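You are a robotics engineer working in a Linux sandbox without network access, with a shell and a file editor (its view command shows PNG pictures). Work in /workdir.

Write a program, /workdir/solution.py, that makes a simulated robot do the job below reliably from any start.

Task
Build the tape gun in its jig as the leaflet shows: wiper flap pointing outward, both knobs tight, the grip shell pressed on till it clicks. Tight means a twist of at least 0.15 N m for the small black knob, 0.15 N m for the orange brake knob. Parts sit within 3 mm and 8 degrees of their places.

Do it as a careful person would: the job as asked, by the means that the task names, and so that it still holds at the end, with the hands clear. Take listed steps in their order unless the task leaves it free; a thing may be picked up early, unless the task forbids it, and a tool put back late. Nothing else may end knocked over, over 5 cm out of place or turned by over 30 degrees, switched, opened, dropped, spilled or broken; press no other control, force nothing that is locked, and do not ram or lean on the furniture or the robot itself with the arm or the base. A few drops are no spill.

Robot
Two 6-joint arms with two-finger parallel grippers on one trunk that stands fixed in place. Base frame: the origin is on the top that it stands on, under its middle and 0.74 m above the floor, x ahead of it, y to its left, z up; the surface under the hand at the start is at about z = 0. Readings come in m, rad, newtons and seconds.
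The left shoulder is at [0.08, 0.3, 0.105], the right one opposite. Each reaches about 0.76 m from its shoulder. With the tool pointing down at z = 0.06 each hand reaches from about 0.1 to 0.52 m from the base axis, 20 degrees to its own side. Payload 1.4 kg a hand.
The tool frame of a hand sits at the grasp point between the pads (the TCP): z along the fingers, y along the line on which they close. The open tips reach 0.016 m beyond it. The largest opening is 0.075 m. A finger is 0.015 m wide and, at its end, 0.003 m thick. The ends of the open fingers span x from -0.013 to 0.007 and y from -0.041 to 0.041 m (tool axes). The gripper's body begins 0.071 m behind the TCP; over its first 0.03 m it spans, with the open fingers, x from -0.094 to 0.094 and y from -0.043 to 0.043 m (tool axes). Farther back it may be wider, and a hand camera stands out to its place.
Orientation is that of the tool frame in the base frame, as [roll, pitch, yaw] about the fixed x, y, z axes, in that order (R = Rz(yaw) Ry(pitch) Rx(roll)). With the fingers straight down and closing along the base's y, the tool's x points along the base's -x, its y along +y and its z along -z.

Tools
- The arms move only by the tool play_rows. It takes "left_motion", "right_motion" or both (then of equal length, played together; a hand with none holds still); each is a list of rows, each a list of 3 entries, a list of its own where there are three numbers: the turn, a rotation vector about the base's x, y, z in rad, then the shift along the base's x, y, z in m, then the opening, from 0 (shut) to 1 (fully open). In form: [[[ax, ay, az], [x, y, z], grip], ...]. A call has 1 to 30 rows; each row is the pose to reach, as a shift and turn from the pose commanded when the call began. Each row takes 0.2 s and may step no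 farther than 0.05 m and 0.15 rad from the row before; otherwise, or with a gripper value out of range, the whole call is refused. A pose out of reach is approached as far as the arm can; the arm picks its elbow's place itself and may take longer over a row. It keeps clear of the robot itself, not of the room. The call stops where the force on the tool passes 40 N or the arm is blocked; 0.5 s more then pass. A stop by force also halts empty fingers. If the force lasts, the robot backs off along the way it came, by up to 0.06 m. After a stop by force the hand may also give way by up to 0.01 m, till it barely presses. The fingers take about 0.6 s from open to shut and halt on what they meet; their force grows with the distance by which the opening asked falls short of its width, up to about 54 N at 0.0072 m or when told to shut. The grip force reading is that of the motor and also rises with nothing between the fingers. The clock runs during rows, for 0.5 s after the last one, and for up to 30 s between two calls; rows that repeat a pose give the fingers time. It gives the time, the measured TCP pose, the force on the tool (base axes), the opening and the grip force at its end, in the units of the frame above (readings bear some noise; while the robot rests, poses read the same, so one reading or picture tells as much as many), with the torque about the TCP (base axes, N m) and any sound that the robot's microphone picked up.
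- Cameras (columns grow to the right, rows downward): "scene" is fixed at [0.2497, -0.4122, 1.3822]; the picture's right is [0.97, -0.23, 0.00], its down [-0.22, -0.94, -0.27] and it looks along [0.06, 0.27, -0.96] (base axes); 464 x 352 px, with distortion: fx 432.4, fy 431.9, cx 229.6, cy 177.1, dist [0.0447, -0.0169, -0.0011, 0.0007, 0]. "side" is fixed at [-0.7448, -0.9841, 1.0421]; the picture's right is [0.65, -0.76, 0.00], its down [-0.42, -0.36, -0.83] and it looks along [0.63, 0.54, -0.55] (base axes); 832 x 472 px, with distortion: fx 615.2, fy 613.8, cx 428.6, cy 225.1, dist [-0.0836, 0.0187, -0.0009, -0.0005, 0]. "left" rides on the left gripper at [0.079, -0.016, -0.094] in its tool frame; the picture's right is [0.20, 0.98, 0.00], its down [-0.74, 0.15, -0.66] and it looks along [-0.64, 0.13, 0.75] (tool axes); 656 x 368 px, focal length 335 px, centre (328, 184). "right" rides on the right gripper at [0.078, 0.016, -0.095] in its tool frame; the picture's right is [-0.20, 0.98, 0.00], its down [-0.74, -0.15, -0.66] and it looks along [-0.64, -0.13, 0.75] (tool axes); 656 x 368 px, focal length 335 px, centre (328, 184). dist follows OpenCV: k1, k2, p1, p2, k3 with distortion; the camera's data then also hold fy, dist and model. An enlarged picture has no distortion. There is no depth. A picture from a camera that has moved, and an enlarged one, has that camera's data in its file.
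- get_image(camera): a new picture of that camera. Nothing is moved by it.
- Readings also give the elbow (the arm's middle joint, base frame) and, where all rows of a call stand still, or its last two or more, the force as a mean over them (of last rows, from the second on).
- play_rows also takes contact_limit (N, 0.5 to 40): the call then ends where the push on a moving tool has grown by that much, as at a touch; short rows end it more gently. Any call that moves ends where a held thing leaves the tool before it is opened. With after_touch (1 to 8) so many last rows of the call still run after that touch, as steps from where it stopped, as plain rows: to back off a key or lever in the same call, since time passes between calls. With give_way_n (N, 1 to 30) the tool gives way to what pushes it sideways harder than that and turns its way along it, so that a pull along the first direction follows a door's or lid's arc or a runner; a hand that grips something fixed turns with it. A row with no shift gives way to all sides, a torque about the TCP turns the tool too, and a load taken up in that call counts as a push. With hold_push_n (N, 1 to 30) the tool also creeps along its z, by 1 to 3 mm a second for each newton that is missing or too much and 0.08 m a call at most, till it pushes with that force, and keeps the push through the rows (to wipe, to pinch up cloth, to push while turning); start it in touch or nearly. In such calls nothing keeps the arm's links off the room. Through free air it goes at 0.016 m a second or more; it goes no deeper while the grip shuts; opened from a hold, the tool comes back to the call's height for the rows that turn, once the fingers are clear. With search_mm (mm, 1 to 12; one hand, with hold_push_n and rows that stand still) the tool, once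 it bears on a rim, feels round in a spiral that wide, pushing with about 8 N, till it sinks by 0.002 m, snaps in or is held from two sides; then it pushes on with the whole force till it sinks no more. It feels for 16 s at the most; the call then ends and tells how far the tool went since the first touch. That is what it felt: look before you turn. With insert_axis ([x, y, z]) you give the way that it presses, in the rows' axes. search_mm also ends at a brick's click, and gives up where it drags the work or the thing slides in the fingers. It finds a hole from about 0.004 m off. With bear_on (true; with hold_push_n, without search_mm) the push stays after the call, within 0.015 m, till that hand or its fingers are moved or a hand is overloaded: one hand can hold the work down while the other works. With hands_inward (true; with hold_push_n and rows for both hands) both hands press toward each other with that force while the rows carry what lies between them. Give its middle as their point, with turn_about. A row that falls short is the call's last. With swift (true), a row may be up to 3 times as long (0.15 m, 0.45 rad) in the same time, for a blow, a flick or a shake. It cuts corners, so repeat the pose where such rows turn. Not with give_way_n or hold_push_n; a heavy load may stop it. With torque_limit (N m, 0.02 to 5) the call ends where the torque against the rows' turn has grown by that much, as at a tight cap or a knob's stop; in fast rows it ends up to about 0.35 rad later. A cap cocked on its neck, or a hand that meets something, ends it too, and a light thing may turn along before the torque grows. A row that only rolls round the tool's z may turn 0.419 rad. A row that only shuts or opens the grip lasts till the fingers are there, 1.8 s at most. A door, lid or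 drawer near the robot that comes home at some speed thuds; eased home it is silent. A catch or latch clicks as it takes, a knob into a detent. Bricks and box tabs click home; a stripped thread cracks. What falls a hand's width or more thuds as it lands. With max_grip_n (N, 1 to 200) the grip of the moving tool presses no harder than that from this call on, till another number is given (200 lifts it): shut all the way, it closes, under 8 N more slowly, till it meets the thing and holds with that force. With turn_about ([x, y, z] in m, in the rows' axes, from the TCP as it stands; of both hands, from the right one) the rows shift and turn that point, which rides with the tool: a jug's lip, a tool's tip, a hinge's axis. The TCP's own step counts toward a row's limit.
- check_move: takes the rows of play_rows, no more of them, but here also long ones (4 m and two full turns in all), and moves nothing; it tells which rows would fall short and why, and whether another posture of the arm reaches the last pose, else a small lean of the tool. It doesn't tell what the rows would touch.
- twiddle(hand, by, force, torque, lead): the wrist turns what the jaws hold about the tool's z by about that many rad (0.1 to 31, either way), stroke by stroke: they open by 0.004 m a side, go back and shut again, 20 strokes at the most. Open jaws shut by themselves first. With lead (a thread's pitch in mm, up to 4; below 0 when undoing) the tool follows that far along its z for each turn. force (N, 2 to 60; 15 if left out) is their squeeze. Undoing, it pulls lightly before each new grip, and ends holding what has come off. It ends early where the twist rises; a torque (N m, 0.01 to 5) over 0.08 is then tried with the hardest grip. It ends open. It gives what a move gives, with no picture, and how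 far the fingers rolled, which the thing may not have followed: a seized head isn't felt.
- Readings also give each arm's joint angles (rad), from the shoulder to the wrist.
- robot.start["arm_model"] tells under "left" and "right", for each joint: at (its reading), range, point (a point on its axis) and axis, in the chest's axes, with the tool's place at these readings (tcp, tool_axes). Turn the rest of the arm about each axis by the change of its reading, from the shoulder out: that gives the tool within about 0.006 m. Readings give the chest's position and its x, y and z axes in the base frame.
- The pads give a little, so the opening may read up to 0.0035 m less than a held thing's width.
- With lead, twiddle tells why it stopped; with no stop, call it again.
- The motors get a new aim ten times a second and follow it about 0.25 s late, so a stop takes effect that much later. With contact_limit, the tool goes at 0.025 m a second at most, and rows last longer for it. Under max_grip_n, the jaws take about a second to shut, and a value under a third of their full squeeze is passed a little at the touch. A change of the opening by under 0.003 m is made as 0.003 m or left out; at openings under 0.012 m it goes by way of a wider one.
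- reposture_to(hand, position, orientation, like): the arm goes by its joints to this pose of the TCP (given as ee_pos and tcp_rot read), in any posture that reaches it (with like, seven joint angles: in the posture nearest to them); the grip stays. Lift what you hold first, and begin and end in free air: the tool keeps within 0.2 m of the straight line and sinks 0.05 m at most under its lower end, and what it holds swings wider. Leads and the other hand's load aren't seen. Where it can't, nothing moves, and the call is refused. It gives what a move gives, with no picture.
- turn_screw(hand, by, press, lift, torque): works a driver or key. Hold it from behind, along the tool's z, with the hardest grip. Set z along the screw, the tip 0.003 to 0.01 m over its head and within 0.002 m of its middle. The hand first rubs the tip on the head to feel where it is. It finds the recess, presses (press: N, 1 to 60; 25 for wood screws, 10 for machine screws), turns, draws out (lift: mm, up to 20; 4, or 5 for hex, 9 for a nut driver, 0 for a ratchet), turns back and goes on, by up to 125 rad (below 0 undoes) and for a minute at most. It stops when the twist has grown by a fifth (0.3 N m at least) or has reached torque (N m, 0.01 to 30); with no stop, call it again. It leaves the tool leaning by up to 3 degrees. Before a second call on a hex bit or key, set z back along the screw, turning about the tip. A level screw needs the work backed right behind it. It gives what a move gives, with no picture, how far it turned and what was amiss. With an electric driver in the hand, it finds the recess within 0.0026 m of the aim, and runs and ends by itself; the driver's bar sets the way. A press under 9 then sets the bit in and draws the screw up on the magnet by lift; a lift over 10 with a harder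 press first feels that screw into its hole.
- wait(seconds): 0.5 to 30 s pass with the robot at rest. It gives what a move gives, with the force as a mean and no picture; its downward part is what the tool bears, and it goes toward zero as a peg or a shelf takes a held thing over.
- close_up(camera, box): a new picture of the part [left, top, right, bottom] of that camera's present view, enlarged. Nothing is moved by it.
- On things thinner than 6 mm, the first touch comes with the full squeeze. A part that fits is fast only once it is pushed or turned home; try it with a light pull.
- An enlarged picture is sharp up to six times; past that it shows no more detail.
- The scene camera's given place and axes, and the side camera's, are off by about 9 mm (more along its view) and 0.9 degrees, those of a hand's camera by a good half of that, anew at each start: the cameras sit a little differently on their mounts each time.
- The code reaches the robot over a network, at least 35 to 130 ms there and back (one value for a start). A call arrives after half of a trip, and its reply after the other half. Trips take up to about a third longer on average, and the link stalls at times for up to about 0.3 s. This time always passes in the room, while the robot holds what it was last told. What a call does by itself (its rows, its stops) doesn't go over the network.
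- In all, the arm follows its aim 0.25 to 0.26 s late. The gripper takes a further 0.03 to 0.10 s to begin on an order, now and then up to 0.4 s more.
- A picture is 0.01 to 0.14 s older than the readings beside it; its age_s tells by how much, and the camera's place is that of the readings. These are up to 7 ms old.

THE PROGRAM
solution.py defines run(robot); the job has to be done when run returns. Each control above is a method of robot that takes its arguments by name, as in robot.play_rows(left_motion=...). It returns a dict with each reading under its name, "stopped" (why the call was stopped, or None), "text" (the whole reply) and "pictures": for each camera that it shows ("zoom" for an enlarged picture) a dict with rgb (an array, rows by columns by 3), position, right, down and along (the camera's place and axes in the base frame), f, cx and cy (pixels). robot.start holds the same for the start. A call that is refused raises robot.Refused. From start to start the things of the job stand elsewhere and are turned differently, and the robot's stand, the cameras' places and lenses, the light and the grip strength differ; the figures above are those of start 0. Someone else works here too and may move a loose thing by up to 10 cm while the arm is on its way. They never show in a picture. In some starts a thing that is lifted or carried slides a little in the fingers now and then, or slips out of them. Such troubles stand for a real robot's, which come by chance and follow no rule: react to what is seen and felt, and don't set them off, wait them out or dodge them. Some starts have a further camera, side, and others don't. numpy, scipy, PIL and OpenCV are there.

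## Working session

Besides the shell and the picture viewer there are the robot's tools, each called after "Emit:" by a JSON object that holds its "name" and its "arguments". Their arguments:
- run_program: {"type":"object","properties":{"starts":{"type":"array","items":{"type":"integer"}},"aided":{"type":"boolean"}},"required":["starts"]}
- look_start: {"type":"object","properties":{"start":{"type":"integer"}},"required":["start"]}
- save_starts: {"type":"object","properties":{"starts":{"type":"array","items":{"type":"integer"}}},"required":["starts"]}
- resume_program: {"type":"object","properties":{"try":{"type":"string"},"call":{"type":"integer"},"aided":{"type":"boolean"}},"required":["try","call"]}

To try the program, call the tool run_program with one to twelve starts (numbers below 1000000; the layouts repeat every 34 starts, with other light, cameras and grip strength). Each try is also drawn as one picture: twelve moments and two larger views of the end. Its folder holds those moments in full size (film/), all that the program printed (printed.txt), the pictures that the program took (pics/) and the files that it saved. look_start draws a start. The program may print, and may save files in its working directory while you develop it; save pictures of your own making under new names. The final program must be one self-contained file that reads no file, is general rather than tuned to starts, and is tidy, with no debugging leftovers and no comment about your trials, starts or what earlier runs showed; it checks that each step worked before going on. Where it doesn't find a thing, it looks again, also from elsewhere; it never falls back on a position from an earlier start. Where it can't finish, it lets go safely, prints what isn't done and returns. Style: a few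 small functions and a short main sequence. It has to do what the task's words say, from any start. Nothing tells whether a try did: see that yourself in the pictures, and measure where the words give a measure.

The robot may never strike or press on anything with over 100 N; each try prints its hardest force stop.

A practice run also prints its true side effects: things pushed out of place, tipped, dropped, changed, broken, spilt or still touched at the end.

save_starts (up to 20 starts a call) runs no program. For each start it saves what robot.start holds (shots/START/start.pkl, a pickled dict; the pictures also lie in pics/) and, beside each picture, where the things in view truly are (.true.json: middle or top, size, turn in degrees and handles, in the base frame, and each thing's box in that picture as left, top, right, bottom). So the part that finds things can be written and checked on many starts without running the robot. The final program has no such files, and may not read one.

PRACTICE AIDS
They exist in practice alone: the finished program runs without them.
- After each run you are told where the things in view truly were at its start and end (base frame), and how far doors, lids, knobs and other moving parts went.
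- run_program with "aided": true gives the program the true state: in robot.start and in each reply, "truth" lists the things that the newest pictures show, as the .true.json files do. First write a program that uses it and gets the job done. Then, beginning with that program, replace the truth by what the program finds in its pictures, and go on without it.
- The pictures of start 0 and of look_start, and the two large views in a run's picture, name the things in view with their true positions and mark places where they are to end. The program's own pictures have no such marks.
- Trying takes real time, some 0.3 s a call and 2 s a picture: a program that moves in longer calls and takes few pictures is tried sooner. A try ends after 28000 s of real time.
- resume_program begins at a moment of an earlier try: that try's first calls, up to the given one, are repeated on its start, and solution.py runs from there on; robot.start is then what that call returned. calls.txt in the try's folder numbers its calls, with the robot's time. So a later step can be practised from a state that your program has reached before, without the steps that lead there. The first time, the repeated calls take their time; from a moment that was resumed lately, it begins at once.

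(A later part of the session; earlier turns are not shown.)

```bash
cd /workdir && cat src/g_cell.py src/g_survey.py
```

```text
# ---------------------------------------------------------------- the work place

Way = namedtuple('Way', 'cost T')
Plan = namedtuple('Plan', 'cost arm grasp source goal relay')
BACK = .045
PARKINGS = (1.45, .24), (2.2, .4), (.5, .24), (-.3, .36)


class Cell:
    """The robot and what is known of the things before it."""

    def __init__(self, robot):
        self.robot = robot
        self.arms = [Arm(robot, hand) for hand in SIDE]
        self.parts = tape_gun_parts()
        self.jig = self.leaflet = None
        self.trying, self.failed = None, []

    def seat(self, part):
        return self.jig @ part.seat

    def perch(self, part):
        """Where a part stays when it is let go on its post, before it is fastened."""
        return shift(z=part.perch) @ self.seat(part)

    def relief(self, without=None, ahead=False):
        """All that stands about, but for one part; with ahead, as it will stand when it is this part's turn."""
        built = self.parts[:self.parts.index(without)] if ahead else []
        things = [(ROBOT, np.eye(4))] + [(p.shape, self.seat(p) if p in built else p.T)
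                                         for p in self.parts if p is not without and p.T is not None]
        if self.jig is not None:
            things += [(JIG, self.jig), (REST, self.jig), (WALL, self.jig)]
        if self.leaflet is not None:
            things.append((STAND, self.leaflet))
        return Relief(things)

    def failures(self, arm, T):
        """How often a step went wrong with this arm at about this pose."""
        return sum(other is arm and distance(T, bad) < .03 and angle(T, bad) < .3 for other, bad in self.failed)

    def is_free(self, arm, T):
        clear = min(np.linalg.norm((T[:3, 3] - foot(arm.hand))[:2]), np.linalg.norm(T[:2, 3])) > .16
        return clear and arm.slack(T) > .02 and self.relief().room(arm.placed(T, hand_points(arm.hand, JAWS))) > 2

    def covers(self, arm, camera, without=None):
        """What may hide edges from the camera of this arm."""
        things = [(p.shape, inv(camera) @ p.T, .001) for p in self.parts if p is not without and p.T is not None]
        if arm.load:
            things.append((arm.load.part.shape, inv(arm.mount()) @ arm.load.T, .003))
        if without is not None:
            things.append((JIG, inv(camera) @ self.jig, -.001))
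        return things + [arm.fingers()]


def raised(arm, T, z):
    """Joint angles with the tool lifted to the height z, tilted outward as far as the reach asks."""
    p = np.r_[T[:2, 3], max(z, T[2, 3])]
    out = (p - foot(arm.hand)) * (1, 1, 0)
    out /= np.linalg.norm(out)
    for k in range(24):
        lifted = pose(rot(np.cross(out, (0, 0, .05 * k))) @ T[:3, :3], p - out * .004 * k)
        if arm.slack(lifted) > .02:
            return arm.joints(lifted)
    return arm.joints(T) if arm.slack(T) > -1 else arm.aim


def routes(arm, start, goal):
    """Lists of joint angles that lead from the present aim to the goal: low and direct ones first."""
    end = arm.joints(goal)
    for reach in None, .33, .26:
        for z in 0, .05, .08, .1, .13, .16, .19, .22, .26:
            a, b = raised(arm, start, z), raised(arm, goal, z)
            over = [] if reach is None else [raised(arm, aimed(foot(arm.hand) + reach * np.r_[np.cos(q[0]), np.sin(q[0]), 0], q[0], .2), max(z, .13))
                                             for q in (a, b)]
            yield [arm.aim, a, *over, b, end]


def crowding(arm, corners, points, relief):
    """How much a route lacks of the room that it should keep, which is less near its ends."""
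    ends, lack = [arm.tool(q) for q in (corners[0], corners[-1])], 0
    for a, b in zip(corners, corners[1:]):
        for t in np.linspace(0, 1, int(abs(b - a).max() / .025) + 2):
            T = arm.tool(a + (b - a) * t)
            away = min(np.linalg.norm((T - end)[:2, 3]) + .05 * angle(T, end) for end in ends)
            placed = arm.placed(T, points)
            room = relief.room(placed) * (placed[:, 2].min() > min(.012 if arm.load else .058, 2 * away - .002))
            lack += max(0, min(4, 1 + int(away / .008)) - room) ** 2
    return lack


def drive(cell, arm, goal, limit=np.inf):
    """Takes the tool to the pose goal over all that is in the way, and no higher than needed.

    It stays where it is if every route is more crowded than limit."""
    if arm.slack(goal) < -.02:
        raise Trouble('a pose is out of the reach of the %s arm' % arm.hand)
    relief, points = cell.relief(), hand_points(arm.hand, arm.opening)
    if arm.load:
        points = np.vstack([points, apply(arm.load.T, arm.load.part.skin)])
    lack, corners = np.inf, None
    for route in routes(arm, arm.tool(arm.aim), goal):
        lack, corners = min((lack, corners), (crowding(arm, route, points, relief), route), key=lambda r: r[0])
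        if not lack:
            break
    note('   travel lack', lack) if lack else None  #DEV
    if lack > limit:
        raise Trouble('the %s arm has no free way' % arm.hand)
    legs = [arm.steps(a, b) + [b] for a, b in zip(corners, corners[1:]) if abs(b - a).max() > .004]
    reply = arm.play([q for leg in legs for q in leg] + [corners[-1]] * 2)
    arm.rests, arm.parked = 0, False
    if reply['stopped'] or distance(arm.tool(), goal) > .025:
        raise Trouble('the %s arm was held up on its way' % arm.hand)


def waiting_pose(arm, yaw, reach):
    return aimed(foot(arm.hand) + (reach * np.cos(yaw), reach * np.sin(yaw), .2), yaw, 2.5 * reach - .4)


def park(cell, arm, parking=PARKINGS[0]):
    T = waiting_pose(arm, parking[0] * SIDE[arm.hand], parking[1])
    if arm.parked != parking and cell.is_free(arm, T):
        drive(cell, arm, T)
        arm.parked = parking


def travel(cell, arm, goal, limit=np.inf):
    """Takes the tool to the pose goal, with the other arm out of the way."""
    for other in cell.arms:
        if other is not arm:
            park(cell, other)
    drive(cell, arm, goal, limit)


def measure_mount(arm):
    """Finds the camera's true place on the hand from the outline of the open fingers."""
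    shape, nominal, photo = finger_shape(arm.opening), inv(MOUNT[arm.hand]), arm.photo()
    T = max((photo.slide(shape, shift(z=dz) @ nominal, 40) for dz in np.linspace(-.015, .015, 7)), key=lambda s: s[0])[1]
    T = pose(nominal[:3, :3], T[:3, 3])
    found = fit([photo], shape, T, weights(*[.006] * 3, *[.007] * 3), (8, 6, 4, 3, 3, 2, 2), prior=nominal)
    arm.seen_mount = inv(found.T)
    arm.mount_weight = np.linalg.cholesky(np.linalg.inv(np.linalg.inv(found.information + np.eye(6)) + PLAY / 4)).T
    arm.errors[:6] = untwist(nominal @ arm.seen_mount)
    note('mount', arm.hand, round(found.share, 2), (arm.errors[:6] * 1000).round(1))  #DEV
    return found.share > .5


def sight_jig(cell, arm, photo, span=0):
    """Corrects the arm by a photo of the jig; span is how many pixels it may be off. Tells whether it was seen."""
    camera = arm.camera()
    covers, expected = cell.covers(arm, camera), inv(camera) @ cell.jig
    T = expected
    if span:
        rolls = np.linspace(-.09, .09, 7) if span > 40 else [0]
        T = max((photo.slide(JIG, turn(z=a) @ expected, span, covers) for a in rolls), key=lambda s: s[0])[1]
    loose = weights(*[.01] * 3, *[.03] * 3)
    found = fit([photo], JIG, T, loose, WIDE if span else WIDE[2:], covers)
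    if found.share < .35 or found.count < 60:
        note('   jig not seen', found.share, found.count)  #DEV
        return False
    move = adjoint(arm.mount() @ found.T)
    before = arm.tool()  #DEV
    arm.learn(cell.jig @ inv(found.T), move @ np.linalg.inv(found.information / 4 + loose) @ move.T)
    keep('jig', photo, JIG, found, covers, d=(arm.tool() - before)[:3, 3])  #DEV
    return True


def calibration_poses(cell, arm, count):
    """Tool poses from which the hand camera sees the jig, with the joints as different as can be."""
    relief, points, random = cell.relief(), hand_points(arm.hand, JAWS), np.random.default_rng(0)
    middle = apply(cell.jig, np.array([0, .03, .03]))
    out = middle - foot(arm.hand)
    choices = []
    for _ in range(700):
        yaw = np.arctan2(out[1], out[0]) + random.uniform(-1.7, 1.7)
        T = aimed(middle, yaw, random.uniform(-.3, .6), random.uniform(-.25, .25))
        camera = T @ arm.mount()
        T[:3, 3] += middle - apply(camera, np.r_[random.uniform(-.05, .05), random.uniform(-.04, .02), random.uniform(.24, .45)])
        near = min(np.linalg.norm((T[:3, 3] - foot(arm.hand))[:2]), np.linalg.norm(T[:2, 3]) + .03)
        if T[2, 3] > .1 and near > .2 and arm.slack(T) > .12 and relief.room(arm.placed(T @ shift(z=.025), points)) == 4 and arm.joints(T)[2] < .6:
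            choices.append((T, np.r_[arm.joints(T), 6 * T[:3, 3]]))
    picked = [min(choices, key=lambda c: abs(c[1][5]) + 10 * abs(np.linalg.norm(c[0][:3, 3] - middle) - .2))]
    while len(picked) < count:
        picked.append(max(choices, key=lambda c: min(np.linalg.norm(c[1] - p[1]) for p in picked)))
    tour = picked[:1]
    while len(tour) < count:
        tour.append(min((p for p in picked if all(p is not t for t in tour)), key=lambda p: np.linalg.norm(p[1] - tour[-1][1])))
    return [T for T, _ in tour]


def calibrate(cell, arm):
    for T in calibration_poses(cell, arm, 10):
        try:
            travel(cell, arm, T, 0)
        except Trouble:
            continue
        sight_jig(cell, arm, arm.photo(), 80 if len(arm.views) < 4 else 30)
    if len(arm.views) < 5:
        raise Trouble('the %s hand camera does not find the jig' % arm.hand)


# ---------------------------------------------------------------- planning

def gape(grasp, spare):
    return min(JAWS, grasp.width + 2 * spare)


def best_way(cell, arm, part, grasp, place, relief, rise=0.):
    """The cheapest tool pose for this grasp of the part at place, over the part's like poses; None if there is none.

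    With a rise, the part is to be lowered from that far above."""
    ways = []
    for spin in part.turns:
        T = place @ spin @ grasp.T
        slack = arm.slack(T) if T[2, 2] < -.3 and abs(T[2, 1]) < .3 else -1
        if slack > .05:
            slack = min(slack, arm.slack(T @ shift(z=-BACK)) + .02, arm.slack(shift(z=rise + .012) @ T))
        if slack > .05:
            q = arm.joints(T)
            strain = .15 * q[5] ** 2 + 8 * max(0, .2 - slack) + 10 * max(0, q[2] - .6) + 10 * max(0, abs(T[2, 1]) - .09)
            ways.append(Way(strain + 2 * cell.failures(arm, T), T))
    points, best = hand_points(arm.hand, gape(grasp, .004 if rise else .007)), None
    for way in sorted(ways, key=lambda w: w.cost):
        if best and best.cost < way.cost:
            break
        placed = arm.placed(way.T, points)
        room = min(relief.room(placed - way.T[:3, 2] * back) for back in (0, BACK / 2, BACK)) * (placed[:, 2].min() > 0)
        cost = way.cost + (np.inf, 2., .6, .15, 0.)[room]
        if room and (best is None or cost < best.cost):
            best = Way(cost, way.T)
    return best


def options(cell, part, place, relief, rise=0., among=None):
    """The arms and grasps that can hold the part at place, each with its best way; costs add to those of among."""
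    among = [(arm, grasp, Way(grasp.cost, None)) for arm in cell.arms for grasp in part.holds] if among is None else among
    found = [(arm, grasp, best_way(cell, arm, part, grasp, place, relief, rise), before) for arm, grasp, before in among]
    return [(arm, grasp, Way(way.cost + before.cost, (way.T, before.T))) for arm, grasp, way, before in found if way]


def free_spots(cell, part, T, groups):
    """Free places on the table for the part that is now at T; those first that are handiest for an arm of each group."""
    relief, feet = cell.relief(part), [foot(hand) for hand in SIDE]
    known = [p.T[:3, 3] for p in cell.parts if p.T is not None] + feet + list(apply(cell.jig, at(rect(-.12, .15, -.2, .3), 0)))
    table = ConvexHull(np.array(known)[:, :2]).equations
    radius = np.linalg.norm(apply(pose(T[:3, :3]), part.skin)[:, :2], axis=1).max() + .005
    around = at(np.vstack([circle(0, 0, radius * k, 36) for k in (0, .3, .6, .8, 1)]), .001)
    spots = [np.array([x, y, 0]) for x in np.arange(.1, .56, .02) for y in np.arange(-.5, .51, .02)]
    spots = [p for p in spots if (table[:, :2] @ p[:2] + table[:, 2]).max() < 0 and relief.room(around + p) == 4]
    spots.sort(key=lambda p: sum(min(abs(np.linalg.norm(p - foot(arm.hand)) - .33) for arm in group) for group in groups)
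               + .1 * np.linalg.norm(p - T[:3, 3]) + 5 * max(0, .21 - np.linalg.norm(p)))
    apart = []
    for p in spots:
        if all(np.linalg.norm(p - other) > .05 for other in apart):
            apart.append(p)
    return apart[:40]


def cheapest(found):
    return min(found, key=lambda option: option[2].cost, default=None)


def hemmed_in(cell, part):
    """Whether the part is much easier to take now than when the gun has grown beside it."""
    if part.T is None or distance(part.T, cell.jig @ shift(y=.06)) > .22:
        return False
    later = cheapest(options(cell, part, part.T, cell.relief(part, ahead=True)))
    if later and later[2].cost < 2.8:
        return False
    now = cheapest(options(cell, part, part.T, cell.relief(part)))
    return now is not None and (later is None or now[2].cost < later[2].cost - 1)


def relays(cell, part, lies, onward):
    """Plans that lay the part down in one of these lies where one of the onward grasps can take it."""
    now, later = cell.relief(part), cell.relief(part, ahead=True)
    plans, taking = [], options(cell, part, part.T, now)
    groups = [{option[0] for option in group} for group in (onward, taking)]
    for tried, spot in enumerate(free_spots(cell, part, part.T, groups) if all(groups) else ()):
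        if plans and tried > 4:
            break
        for place in (shift(*spot) @ lie for lie in lies):
            first = cheapest(options(cell, part, place, now, .001, taking))
            second = first and cheapest(options(cell, part, place, later, 0, onward))
            if second:
                arm, grasp, (cost, (goal, (source, _))) = first
                plans.append(Plan(cost + second[2].cost + 1, arm, grasp, source, goal, place))
    return plans


def make_plan(cell, part):
    """How to take the part to its seat if it is its turn, or else to a place on the table from where it can go on."""
    relief, plans = cell.relief(part, ahead=True), []
    holds = [(arm, grasp, Way(grasp.cost, None)) for arm in cell.arms for grasp in part.holds]
    seating = options(cell, part, shift(z=part.perch * .7) @ cell.seat(part), relief, part.rise, [hold for hold in holds if hold[1].seats])
    if all(p.seated for p in cell.parts[:cell.parts.index(part)]):
        plans = [Plan(cost, arm, grasp, source, goal, None)
                 for arm, grasp, (cost, (source, (goal, _))) in options(cell, part, part.T, relief, 0, seating)]
    if min((plan.cost for plan in plans), default=np.inf) > 4.5:
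        plans += relays(cell, part, part.upright, seating)
    if not plans and part.T[2, 2] < .5:
        lies = part.halfway if part.T[2, 2] < -.5 else [part.laid(part.T)]
        plans = relays(cell, part, spun(lies, 12), [hold for hold in holds if -.75 < hold[1].T[2, 2] < -.6])
    if not plans:
        raise Trouble('no grasp takes the %s to its place' % part.name)
    return min(plans, key=lambda plan: plan.cost)


# ---------------------------------------------------------------- looking about

def scene_view(robot):
    """A top view of the table, put together from enlarged pictures of the scene camera."""
    pictures = [robot.get_image(camera='scene')['pictures']['scene']]
    size = np.tile(pictures[0]['rgb'].shape[1::-1], 2)
    for u in 0, .32, .64:
        for v in 0, .32, .64:
            box = (np.array([u, v, u + .36, v + .36]) * size).round().astype(int).tolist()
            pictures.append(robot.close_up(camera='scene', box=box)['pictures']['zoom'])
    keep_scene(pictures)  #DEV
    return top_view(pictures)


def hand_view(arm):
    photo = arm.photo()
    (cx, cy), (right, down, along, position) = photo.centre + .5, arm.camera()[:3].T
    return top_view([dict(rgb=photo.rgb, f=photo.f, cx=cx, cy=cy, right=right, down=down, along=along, position=position)])


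def find_leaflet(photo, codes, jig):
    """The pose of the leaflet's lower edge: the side of the largest white sheet that faces the jig."""
    outlines = lambda mask: cv2.findContours(mask, cv2.RETR_EXTERNAL, cv2.CHAIN_APPROX_NONE)[0]
    white = cv2.morphologyEx(np.uint8(codes == CODE['white']), cv2.MORPH_CLOSE, np.ones((9, 9)))
    white = cv2.drawContours(white, outlines(white), -1, 1, cv2.FILLED)
    core = cv2.morphologyEx(white, cv2.MORPH_OPEN, np.ones((61, 61)))
    sheet = max(outlines(white & cv2.dilate(core, np.ones((31, 31)))), key=cv2.contourArea, default=())
    if len(sheet) < 600:
        return None
    points = apply(photo.T, at((sheet[:, 0] - photo.centre) / 1000, photo.T[2, 3]))
    best = 0, None
    for a in np.arange(-.5, .5, .005):
        T = jig @ turn(z=a)
        x, y, _ = apply(inv(T), points).T
        edge = abs(x - np.percentile(x, 8)) < .002
        best = max(best, (edge.sum(), T @ shift(x[edge].mean(), (y[edge].min() + y[edge].max()) / 2)), key=lambda b: b[0])
    note('leaflet', best[0])  #DEV
    return best[1] if best[0] > 300 else None


def blank_robot(cell, photo, codes):
    """Takes out the blobs where the robot stands, if they are large or run out of the picture; others may be parts."""
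    rest = codes.copy()
    for shape in [arm.body() for arm in cell.arms] + [ROBOT]:
        blank(photo, rest, shape, np.eye(4), 'neutral', 30)
    outside = cv2.dilate(np.uint8(~photo.rgb.any(2)), np.ones((11, 11)), borderValue=1)
    _, labels, stats, _ = cv2.connectedComponentsWithStats(np.uint8(codes & CODE['neutral'] > 0) | outside)
    np.copyto(codes, rest, where=stats[labels, cv2.CC_STAT_AREA] > 4500)
    blank(photo, codes, Shape().block(rect(-400, -50, -1000, 1000), 0, 1), np.eye(4), 'any', 1)


def find_fixtures(cell, photo, codes):
    """Finds the jig and the leaflet where they are not yet known."""
    if cell.jig is None:
        score, T = best_match(photo, codes, JIG, 'dark', spun([np.eye(4)], 60))
        note('jig', round(score, 2))  #DEV
        if score > .6:
            cell.jig = refined(photo, JIG, refined(photo, JIG, T).T).T
    if cell.jig is not None and cell.leaflet is None:
        cell.leaflet = find_leaflet(photo, codes, cell.jig)


def blank_fixtures(cell, photo, codes, sought):
    """Leaves only what the jig, the room and the parts that are not sought do not explain."""
    blank(photo, codes, JIG, cell.jig, 'neutral', 3)
    blank(photo, codes, REST, cell.jig, 'amber', 3)
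    blank(photo, codes, Shape().block(rect(440, 900, -1000, 1000), 0, 1), cell.jig, 'any', 1)
    if cell.leaflet is not None:
        blank(photo, codes, STAND, cell.leaflet, 'any', 4)
    for part in cell.parts:
        if part.T is not None and part not in sought:
            blank(photo, codes, part.shape, part.T, 'any', 5)


def floor_under(cell, part, point):
    """The height at which a part rests near this point: on the rest, the jig's base or the table."""
    point = apply(inv(cell.jig), np.r_[point[:2], .004])[None]
    return (.015 if part.name == 'cover' else .008) if REST.contains(point)[0] else .0115 * BASE.contains(point)[0]


def find_parts(cell, photo, codes, parts):
    """Looks for these parts, the clearest first; one that shows where it is known to be keeps its pose."""
    def search(part):
        doubt = lambda T: .25 * sum(np.linalg.norm(apply(T, part.skin.mean(0)) - p) < .02 for p in part.missed_at)
        lies = part.lies if part.upset or part.flips[1:] else part.upright
        return best_match(photo, codes, part.shape, part.colour, lies, lambda p: floor_under(cell, part, p), doubt)

    matches = {part: search(part) for part in parts}
    while matches:
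        part = max(matches, key=lambda p: matches[p][0] - .3 * ('roller' in p.name))
        score, T = matches.pop(part)
        if score < (.55 if part.T is None else .7):
            continue
        T = max((refined(photo, part.shape, T @ guise) for guise in part.guises[:3]), key=lambda f: f.share).T
        if abs(T[2, 2]) < .5:  # What has toppled off the rest lies with its foot toward it.
            T = min((T @ over for over in part.flips), key=lambda T: distance(T, cell.jig @ shift(-.03, .224)))
        if part.T is None or np.linalg.norm(part.middle() - apply(T, part.skin.mean(0))) > .018:
            note('found', part.name, round(score, 2), mm(T[:3, 3]), round(T[2, 2], 1))  #DEV
            part.T = T
        blank(photo, codes, part.shape, T, 'any', 2)
        matches.update({p: search(p) for p, (_, place) in matches.items()
                        if CODE[p.colour] & CODE[part.colour] or place is not None and distance(place, T) < .1})


def take_in(cell, photo, parts):
    codes = colour_codes(photo.rgb)
    blank_robot(cell, photo, codes)
    find_fixtures(cell, photo, codes)
    if cell.jig is not None:
        blank_fixtures(cell, photo, codes, parts)
        find_parts(cell, photo, codes, parts)


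def survey(cell):
    """Brings the places of the loose parts up to date, with the arms parked in turn elsewhere while something is missing."""
    loose = [part for part in cell.parts if not part.seated]
    for parking in PARKINGS:
        for arm in cell.arms:
            park(cell, arm, parking)
        take_in(cell, scene_view(cell.robot), loose)
        if cell.leaflet is not None and all(part.T is not None for part in loose):
            return
    if cell.leaflet is None:
        raise Trouble('the jig and its leaflet are not in view')


def viewpoints(cell, point, ranges):
    """Up to two arms and tool poses from which a hand camera looks at this point, from one of these ranges and from different sides."""
    arms, found = sorted(cell.arms, key=lambda arm: abs(np.linalg.norm(point - foot(arm.hand)) - .33)), []
    for far, tilt, swing, arm in product(ranges, (.1, .45, .8), (.6, -.6, 0, 1.3, -1.3, 1.9, -1.9), arms):
        out = point - foot(arm.hand)
        T = aimed(point, np.arctan2(out[1], out[0]) + swing, tilt)
        T[:3, 3] += point - apply(T @ arm.mount(), np.array([0, -.27 * far, far]))
        if len(found) < 2 and all(angle(T, other) > .8 for _, other in found) and cell.is_free(arm, T):
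            found.append((arm, T))
    return found


def search_by_hand(cell, parts):
    """Looks over the table with the hand cameras, from the robot outward, till these parts show."""
    for x, y in product((.15, .32, .49), np.linspace(-.63, .63, 8)):
        missing = [part for part in parts if part.T is None]
        for arm, T in viewpoints(cell, np.array([x, y, 0]), (.3, .25, .36))[:1] if missing else ():
            arm.jaws(JAWS)
            travel(cell, arm, T)
            take_in(cell, hand_view(arm), missing)
```

```bash
cd /workdir && cat src/h_steps.py src/z_main.py
```

```text
# ---------------------------------------------------------------- handling

def measure_part(cell, arm, part, photo, near):
    """The pose of a resting part as the hand camera shows it close to the pose near, or None if it is not there."""
    camera = arm.camera()
    covers, expected = cell.covers(arm, camera, part), inv(camera) @ near
    trust = resting(near, .004, .03) + weights(9, 9, 9, 9, 9, .001 if part.round else 9)
    starts = [photo.slide(part.shape, expected @ guise, 36, covers)[1] for guise in part.guises]
    rough = [fit([photo], part.shape, T, trust, WIDE[2:], covers) for T in starts]
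    T = best_fit(rough).T
    zoom = arm.close_up(photo, apply(T, part.skin))
    found = polished(zoom, part.shape, [T, expected] + starts, trust, covers, part.guises)
    keep(part.name, zoom, part.shape, found, covers, d=(camera @ found.T - near)[:3, 3], z=(camera @ found.T)[:3, 2])  #DEV
    in_jig = JIG.contains(apply(inv(cell.jig) @ camera @ found.T, part.skin), -.003).mean()
    return camera @ found.T if found.share > .5 and found.count > 60 and in_jig < .04 else None


def likeliest_lie(cell, arm, part, photo, near):
    """Of all the ways in which the part may lie about the pose near, the one that agrees best with the photo."""
    camera, middle = arm.camera(), part.skin.mean(0)
    covers, floor = cell.covers(arm, camera, part), floor_under(cell, part, apply(near, middle))
    places = [shift(*apply(near - lie, middle)[:2], floor) @ lie for lie in part.lies]
    attempt = lambda view, T, place, span, reaches: fit(
        [view], part.shape, view.slide(part.shape, T, span, covers)[1], resting(place, .002, .03), reaches, covers)
    rough = [attempt(photo, inv(camera) @ place, place, 45, WIDE[2:]) for place in places]
    zoom = arm.close_up(photo, apply(best_fit(rough).T, part.skin))
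    fine = [attempt(zoom, found.T, place, 24, WIDE[3:]) for found, place in zip(rough, places)]
    note('   lies', {round(z, 1): max((round(f.share, 2), f.count) for f, p in zip(fine, places) if p[2, 2] == z) for z in {p[2, 2] for p in places}})  #DEV
    return min((camera @ best_fit(fine).T @ over for over in part.flips), key=lambda T: angle(T, near) - 4 * T[2, 2])


def measure_load(arm, photo):
    """Measures how the part sits in the fingers, where it may have slid or swung."""
    part, held, _ = arm.load
    view, move, covers = inv(arm.mount()), adjoint(held), [arm.fingers()]
    trust = move.T @ weights(.003, .001, .003, .02, .06, .01) @ move + weights(9, 9, 9, 9, 9, .001 if part.round else 9)
    swung = [photo.slide(part.shape, view @ turn(y=a) @ held, 45, covers)[1] for a in (0, .15, -.15, .3, -.3, .5, -.5)]
    rough = [fit([photo], part.shape, T, trust, WIDE[2:], covers) for T in swung]
    zoom = arm.close_up(photo, np.vstack([apply(T, part.skin) for T in (view @ held, best_fit(rough).T)]))
    found = polished(zoom, part.shape, [view @ held] + [f.T for f in rough], trust, covers, [g for g in part.guises if g[0, 0] + g[1, 1] == 2])
    keep('held', zoom, part.shape, found, covers, d=untwist(inv(view) @ found.T @ inv(held)))  #DEV
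    if found.share < .42:
        raise Trouble('the %s does not sit in the fingers as it should' % part.name)
    arm.load = arm.load._replace(T=inv(view) @ found.T)


def grounded(cell, arm, part, T):
    """Corrects the arm's height by a part that it has seen at T on the bare table; gives the part's true pose."""
    points, camera = apply(T, part.skin), arm.camera()
    if abs(points[:, 2].min()) > .02 or any(floor_under(cell, part, p) for p in circle(*points[:, :2].mean(0), .04)):
        return T
    move = adjoint(pose(arm.tool()[:3, :3].T))
    arm.learn(shift(z=-points[:, 2].min()) @ camera, move @ np.diag([.01, .01, .0015, .03, .03, .03]) ** 2 @ move.T)
    return arm.camera() @ inv(camera) @ T


def inspect(cell, part, near, any_lie=False):
    """The pose of a part close to the pose near, as new viewpoints show it; None if it is not there."""
    part.T, found = near, None
    for arm, T in viewpoints(cell, part.middle(), (.185, .23, .29)):
        if found is None:
            arm.jaws(JAWS)
            travel(cell, arm, T)
            photo = arm.photo()
            sight_jig(cell, arm, photo, 20)
            found = measure_part(cell, arm, part, photo, likeliest_lie(cell, arm, part, photo, near) if any_lie else near)
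    part.T = found
    return found


def like_pose(part, place, held, near):
    """The tool pose nearest to near that holds the part (at held in the tool) in one of its like poses at place."""
    place = min((place @ over for over in part.flips), key=lambda T: -T[:3, 2] @ (near @ held)[:3, 2])
    if part.round:
        R = place[:3, :3].T @ near[:3, :3] @ held[:3, :3]
        return place @ turn(z=np.arctan2(R[1, 0] - R[0, 1], R[0, 0] + R[1, 1])) @ inv(held)
    return min((place @ spin @ inv(held) for spin in part.turns), key=lambda T: angle(T, near))


def missed(part, place):
    part.T, part.upset, part.missed_at = None, True, part.missed_at + [place]
    return Trouble('the %s is not where it was' % part.name)


def look_closer(cell, part):
    place = part.middle()
    if inspect(cell, part, part.T, part.upset) is None:
        raise missed(part, place)


def plan_for(cell, part):
    """A plan for the part, if need be after a closer look."""
    try:
        return make_plan(cell, part)
    except Trouble:
        look_closer(cell, part)
        return make_plan(cell, part)


def approach(cell, part):
    """Brings a hand over the part and measures it there; gives the plan and the tool pose for the grasp."""
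    plan = None
    for _ in range(6):
        plan = plan or plan_for(cell, part)
        arm, cell.trying = plan.arm, (plan.arm, plan.source)
        note(part.name, arm.hand, 'cost %.1f' % plan.cost, 'relay' * (plan.relay is not None), plan.source[:3, 2], plan.goal[:3, 2])  #DEV
        arm.jaws(JAWS)
        travel(cell, arm, plan.source @ shift(z=-BACK))
        held, found = inv(plan.source) @ part.T, measure_part(cell, arm, part, arm.photo(), part.T)
        if found is None:
            raise missed(part, part.middle())
        part.T = grounded(cell, arm, part, found)
        T = like_pose(part, part.T, held, plan.source)
        room = cell.relief(part).room(arm.placed(T, hand_points(arm.hand, gape(plan.grasp, .007))))
        if not room or min(arm.slack(T), arm.slack(shift(z=.008) @ T)) < .03 or angle(T, plan.source) > .6:
            plan = None
        elif distance(T @ held, arm.tool() @ shift(z=BACK) @ held) > .012 or angle(T, plan.source) > .3:
            plan = plan._replace(source=T)
        else:
            return plan, T
    raise Trouble('there is no good way to the %s' % part.name)


def pick(cell, part):
    """Takes the part up; gives the plan for it."""
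    plan, T = approach(cell, part)
    arm, grasp, part.upset = plan.arm, plan.grasp, True
    arm.jaws(gape(grasp, .007))
    arm.settle(T @ shift(z=-.022))
    arm.move(T, .005)
    arm.settle(T, .012, 12)
    arm.jaws(0, max_grip_n=200)
    note('   shut', mm(arm.opening), mm(untwist(inv(T) @ arm.tool())), arm.force)  #DEV
    if abs(arm.opening - grasp.width + .0015) > .004:
        raise Trouble('the fingers missed the %s' % part.name)
    arm.load, arm.heard = Load(part, inv(like_pose(part, part.T, inv(grasp.T), T)) @ part.T, arm.opening), ''
    on_post = np.linalg.norm((part.T - cell.seat(part))[:2, 3]) < .01 and part.T[2, 3] > part.seat[2, 3] - .004
    lift = max(.015, on_post * (part.seat[2, 3] + part.rise + .01 - part.T[2, 3]))
    part.T, part.missed_at = None, []
    arm.play([raised(arm, T, T[2, 3] + z) for z in np.arange(.005, lift + .004, .005)])
    cell.trying = arm, plan.goal
    return plan


def let_go(arm, spare):
    """Opens the fingers, once they no longer pull or push, and draws them back."""
    arm.settle(arm.tool(), .012, 10)
    (part, held, width), arm.load = arm.load, None
    part.T = arm.tool() @ held
    arm.jaws(width + 2 * spare)
    arm.withdraw(BACK)


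def put_down(cell, arm, place, near):
    """Stands the held part at place, with the tool about as at near."""
    part = arm.load.part
    travel(cell, arm, shift(z=.018) @ like_pose(part, place, arm.load.T, near))
    try:
        measure_load(arm, arm.photo())
    except Trouble:
        pass
    T = like_pose(part, place, arm.load.T, near)
    arm.settle(shift(z=.008) @ T)
    arm.wiggle(shift(z=-.005) @ T, 0, 16)
    note('   put', mm(untwist(inv(T) @ arm.tool())), arm.force)  #DEV
    let_go(arm, .007)
    part.T = place


def lay_aside(cell, arm):
    """Lays the held part on a free place of the table, upright if that can be."""
    part, held, width = arm.load
    grasp, relief, ways = Grasp(inv(held), width, 0, False), cell.relief(), []
    for tried, spot in enumerate(free_spots(cell, part, arm.tool() @ held, [[arm]])):
        if ways and tried > 4:
            break
        for place in (shift(*spot) @ lie for lie in part.lies):
            way = best_way(cell, arm, part, grasp, place, relief, .001)
            ways += [(way.cost + 2 * (place[2, 2] < .9), place, way.T)] if way else []
    if not ways:
        raise Trouble('there is no room to lay the %s down' % part.name)
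    _, place, T = min(ways, key=lambda way: way[0])
    cell.trying = arm, T
    put_down(cell, arm, place, T)


def align(cell, arm, near, nudge):
    """Brings the held part just over its post, or off it by nudge (beyond and beside it as the camera looks).

    Gives the tool's pose with the part seated."""
    part, (x, y) = arm.load.part, arm.camera()[:2, 2]
    aside = shift(*rot((0, 0, np.arctan2(y, x))) @ np.r_[nudge, 0])
    for k in range(5):
        photo = arm.photo()
        measure_load(arm, photo)
        sight_jig(cell, arm, photo, 0 if k else 20)
        seated = aside @ like_pose(part, cell.seat(part), arm.load.T, near)
        off, lowest = (arm.tool() @ arm.load.T - seated @ arm.load.T)[:2, 3], shift(z=part.perch + .001) @ seated
        note('   off', mm(off), 'tool', mm(untwist(inv(shift(z=part.rise + .004) @ seated) @ arm.tool())))  #DEV
        if arm.slack(lowest) < 0 or not cell.relief().room(arm.placed(lowest, hand_points(arm.hand, arm.opening + .002))):
            raise Trouble('the %s has slid too far in the fingers' % part.name)
        if k and np.linalg.norm(off) < .0005 + .0002 * k and angle(seated, arm.tool()) < .015:
            break
        arm.settle(shift(z=part.rise + .004) @ seated)
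    return seated


def lower(arm, seated, top, bottom):
    """Works the held part down its post from the height top to bottom; tells whether it got there."""
    offset = lambda: (arm.tool() @ arm.load.T - seated @ arm.load.T)[:3, 3]
    arm.wiggle(shift(z=max(top - .009, bottom - .005)) @ seated, .003, 20)
    note('   in', mm(offset()), arm.force)  #DEV
    for _ in range(12):
        before = offset()[2]
        if before < bottom + .0025 or np.linalg.norm(offset()[:2]) > .006:
            break
        for radius in 0, .004, .005:
            arm.wiggle(shift(z=max(before - (.007 if radius else .016), bottom - .006)) @ seated, radius, 30 if radius else 12)
            note('   down', radius, mm(offset()), arm.force)  #DEV
            if offset()[2] < max(before - .004, bottom + .0025):
                break
        else:
            break
    return offset()[2] < bottom + .0035 and np.linalg.norm(offset()[:2]) < .0045


def sits(cell, part, T):
    """Whether the pose T is that of the part on its post, fastened or not."""
    if T is None:
        return False
    place = cell.seat(part)
    T = like_pose(part, T, np.eye(4), place)
    aside, up = np.linalg.norm((T - place)[:2, 3]), T[2, 3] - place[2, 3]
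    note('   placed', mm([aside, up, angle(T, place)]), truth_of(part, cell))  #DEV
    askew = np.arccos(min(1, T[2, 2])) if 'knob' in part.name else angle(T, place)
    return aside < .003 and -.0035 < up < part.perch + .003 and askew < (.06 if 'shell' in part.name else .11)


def check_post(cell, part, found=None):
    """Marks the part as seated if it was found on its post, or shows there from elsewhere."""
    if sits(cell, part, found) or sits(cell, part, inspect(cell, part, cell.perch(part))):
        part.T, part.seated = cell.perch(part), True
    return part.seated


def put_on(cell, arm, near):
    """Slips the held part over its post and sees that it stays there."""
    part = arm.load.part
    travel(cell, arm, shift(z=part.rise + .01) @ like_pose(part, cell.seat(part), arm.load.T, near))
    for nudge in [(0, 0), (0, 0), *circle(0, 0, .0018, 4)[[0, 2, 1, 3]]]:
        seated = align(cell, arm, near, nudge)
        if lower(arm, seated, part.rise, part.perch):
            break
        arm.move(shift(z=max(0, seated[2, 3] + part.rise + .01 - arm.tool()[2, 3])) @ arm.tool(), .005)
    else:
        raise Trouble('the %s does not go on' % part.name)
    let_go(arm, .004)
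    photo = arm.photo()
    sight_jig(cell, arm, photo)
    if not check_post(cell, part, measure_part(cell, arm, part, photo, cell.perch(part))):
        raise Trouble('the %s does not sit on its post' % part.name)


# ---------------------------------------------------------------- fastening

STRIDE = .12


def knob_arc(cell, part):
    """The arm and the tool poses for the best clockwise stroke on a knob."""
    relief, best = cell.relief(part), (0, None, [])
    for arm in cell.arms:
        for grasp in part.holds:
            points, arc = hand_points(arm.hand, gape(grasp, .006)), []
            for a in np.arange(0, 11, STRIDE):
                T = shift(z=.0015) @ cell.seat(part) @ turn(z=-a) @ grasp.T
                free = min(arm.slack(T), arm.slack(T @ shift(z=-.03))) > .08 and arm.joints(T)[2] < .75
                arc = (arc + [T])[-31:] if free and not cell.failures(arm, T) and relief.room(arm.placed(T, points)) else []
                best = max(best, (len(arc) / (1 + grasp.cost), arm, arc), key=lambda b: b[0])
    if len(best[2]) < 7:
        raise Trouble('there is no room to turn the %s' % part.name)
    return best[1:]


def stroke(arm, arc, end, width, pace):
    """Takes a new grip at the start of the arc and follows it to its pose number end; gives the turn made and whether the knob held."""
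    here = lambda: min(range(len(arc)), key=lambda i: angle(arc[i], arm.tool()))
    arm.play(arm.straight(arc[here()]) + [arm.joints(T) for T in arc[here()::-1]])
    arm.settle(arc[0], .016, 10)
    arm.jaws(0, max_grip_n=40)
    if abs(arm.opening - width) > .004:
        raise Trouble('the fingers missed the knob')
    rows = [a @ twist(untwist(inv(a) @ b) * t) for a, b in zip(arc, arc[1:end + 1]) for t in np.arange(1, pace + 1) / pace]
    reply = arm.play([arm.joints(T) for T in rows], torque_limit=.25)
    made = here() * STRIDE
    note('   stroke %.2f' % made, mm(arm.opening), reply[arm.hand + '_moment'], arm.force)  #DEV
    arm.jaws(width + .012)
    return made, 'torque' in (reply['stopped'] or '')


def tighten(cell, part):
    """Screws a knob down till it holds against a slow stroke with a new grip, and sees that it is down."""
    (arm, arc), width = knob_arc(cell, part), part.holds[0].width
    cell.trying = arm, arc[0]
    note('arc', arm.hand, len(arc), arc[0][:3, 2])  #DEV
    arm.jaws(width + .012)
    travel(cell, arm, arc[0] @ shift(z=-.03))
    sight_jig(cell, arm, arm.photo(), 20)
    arm.settle(arc[0] @ shift(z=-.02))
    arm.move(arc[0], .005)
    turned, holds = 0, 0
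    while holds < 2:
        made, held = stroke(arm, arc, 6 if holds else len(arc) - 1, width, 4 if holds else 1)
        turned, holds = turned + max(made, .5), holds + 1 if held else 0
        if turned > 60:
            raise Trouble('the %s does not come tight' % part.name)
    arm.withdraw(.03)
    photo = arm.photo()
    sight_jig(cell, arm, photo)
    found = measure_part(cell, arm, part, photo, cell.seat(part))
    note('   tight after %.1f' % turned, found is not None and mm((found - cell.seat(part))[:3, 3]), truth_of(part, cell))  #DEV
    if (turned < 25) if found is None else (found[2, 3] > cell.seat(part)[2, 3] + .003):
        raise Trouble('the %s sticks before it is down' % part.name)
    part.T = cell.seat(part)


def clicked(cell):
    return any('snap' in arm.heard or 'click' in arm.heard for arm in cell.arms)


def press(cell, arm, T):
    """Presses down at the tool pose T with shut fingers, harder and harder, till something clicks."""
    arm.jaws(0, max_grip_n=20)
    travel(cell, arm, shift(z=.025) @ T)
    sight_jig(cell, arm, arm.photo(), 20)
    arm.settle(shift(z=.008) @ T)
    for depth in np.arange(0, .11, .005):
        stopped = arm.move(shift(z=-depth) @ T, .002)['stopped']
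        if stopped or clicked(cell) or arm.force[2] > 33 or np.linalg.norm((arm.tool() - T)[:2, 3]) > .008:
            break
    note('   pressed', mm(depth), mm(untwist(inv(T) @ arm.tool())), arm.force)  #DEV
    arm.move(shift(z=.025) @ T)


def press_home(cell, part):
    """Presses the shell in its middle, and if need be over each of its pins, till it clicks."""
    for y in 0, 25, -25:
        tips = [(arm, grasp, Way(grasp.cost, None)) for arm in cell.arms for grasp in grasps((0, y, 17), 0, 15, yaws=(0, 90))]
        found = cheapest(options(cell, part, cell.seat(part), cell.relief(part), .001, tips))
        if found and not clicked(cell):
            press(cell, found[0], found[2].T[0])
    if not clicked(cell):
        part.seated = False
        raise Trouble('the %s does not click' % part.name)


# ---------------------------------------------------------------- the job

def get_ready(cell):
    if cell.jig is not None: return  #DEV
    for arm in cell.arms:
        arm.play(arm.steps(arm.aim, raised(arm, arm.tool(), .19)))
        drive(cell, arm, waiting_pose(arm, arm.q[0], .24))
        park(cell, arm)
        measure_mount(arm)
    survey(cell)
    for arm in cell.arms:
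        calibrate(cell, arm)
    search_by_hand(cell, cell.parts)
    checkpoint(cell, 'ready')  #DEV


def free_hands(cell):
    """Lays down what a hand still holds, and draws the fingers out of the work."""
    for arm in cell.arms:
        if arm.load:
            lay_aside(cell, arm)
        elif not arm.parked and arm.tool()[2, 3] < .13:
            arm.aim = arm.q
            arm.jaws(arm.opening + .012)
            arm.withdraw(.02)


def locate(cell, part):
    """Finds out where and how the part lies now; one that has been upset may also be on its post."""
    survey(cell)
    seen = part.T
    if part.upset and (seen is None or np.linalg.norm((seen - cell.seat(part))[:2, 3]) < .04):
        check_post(cell, part)
        if part.T is not None:
            return
    part.T = seen
    search_by_hand(cell, [part])
    if part.T is None:
        part.missed_at = []
        raise Trouble('the %s is nowhere to be seen' % part.name)
    if part.upset:
        look_closer(cell, part)


def advance(cell, part, look_ahead):
    """Takes the next step with a part, or with a later one that it would hem in; tells whether the part is done."""
    if not part.seated:
        locate(cell, part)
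    if not part.seated:
        later = cell.parts[cell.parts.index(part) + 1:] if look_ahead else []
        taken = next((other for other in later if hemmed_in(cell, other)), part)
        plan = pick(cell, taken)
        if plan.relay is not None:
            put_down(cell, plan.arm, plan.relay, plan.goal)
            taken.upset = plan.relay[2, 2] < .9
            return False
        put_on(cell, plan.arm, plan.goal)
        checkpoint(cell, 'on ' + part.name)  #DEV
    if 'knob' in part.name:
        tighten(cell, part)
    if 'shell' in part.name:
        press_home(cell, part)
    return True


def install(cell, part):
    for attempt in range(12):
        try:
            cell.trying = None
            if attempt:
                free_hands(cell)
            if advance(cell, part, attempt < 2):
                return
        except Trouble as trouble:
            note('TROUBLE', trouble)  #DEV
            print('Trying anew, since %s.' % trouble)
            cell.failed += [cell.trying] if cell.trying else []
    raise Trouble('the %s is not fitted' % part.name)


def clear_away(cell):
    for step in [lambda: free_hands(cell)] + [lambda arm=arm: park(cell, arm) for arm in cell.arms]:
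        try:
            step()
        except Trouble as trouble:
            print('While clearing away:', trouble)


def run(robot):
    robot = Logged(robot)  #DEV
    cell = Cell(robot)
    todo = list(cell.parts)
    try:
        todo = resumed(cell, todo)  #DEV
        get_ready(cell)
        while todo:
            install(cell, todo[0])
            checkpoint(cell, 'done ' + todo[0].name)  #DEV
            todo.pop(0)
        print('The tape gun is built.')
    except Trouble as trouble:
        print('Stopped: %s. Not done: %s.' % (trouble, ', '.join(part.name for part in todo)))
    clear_away(cell)
```

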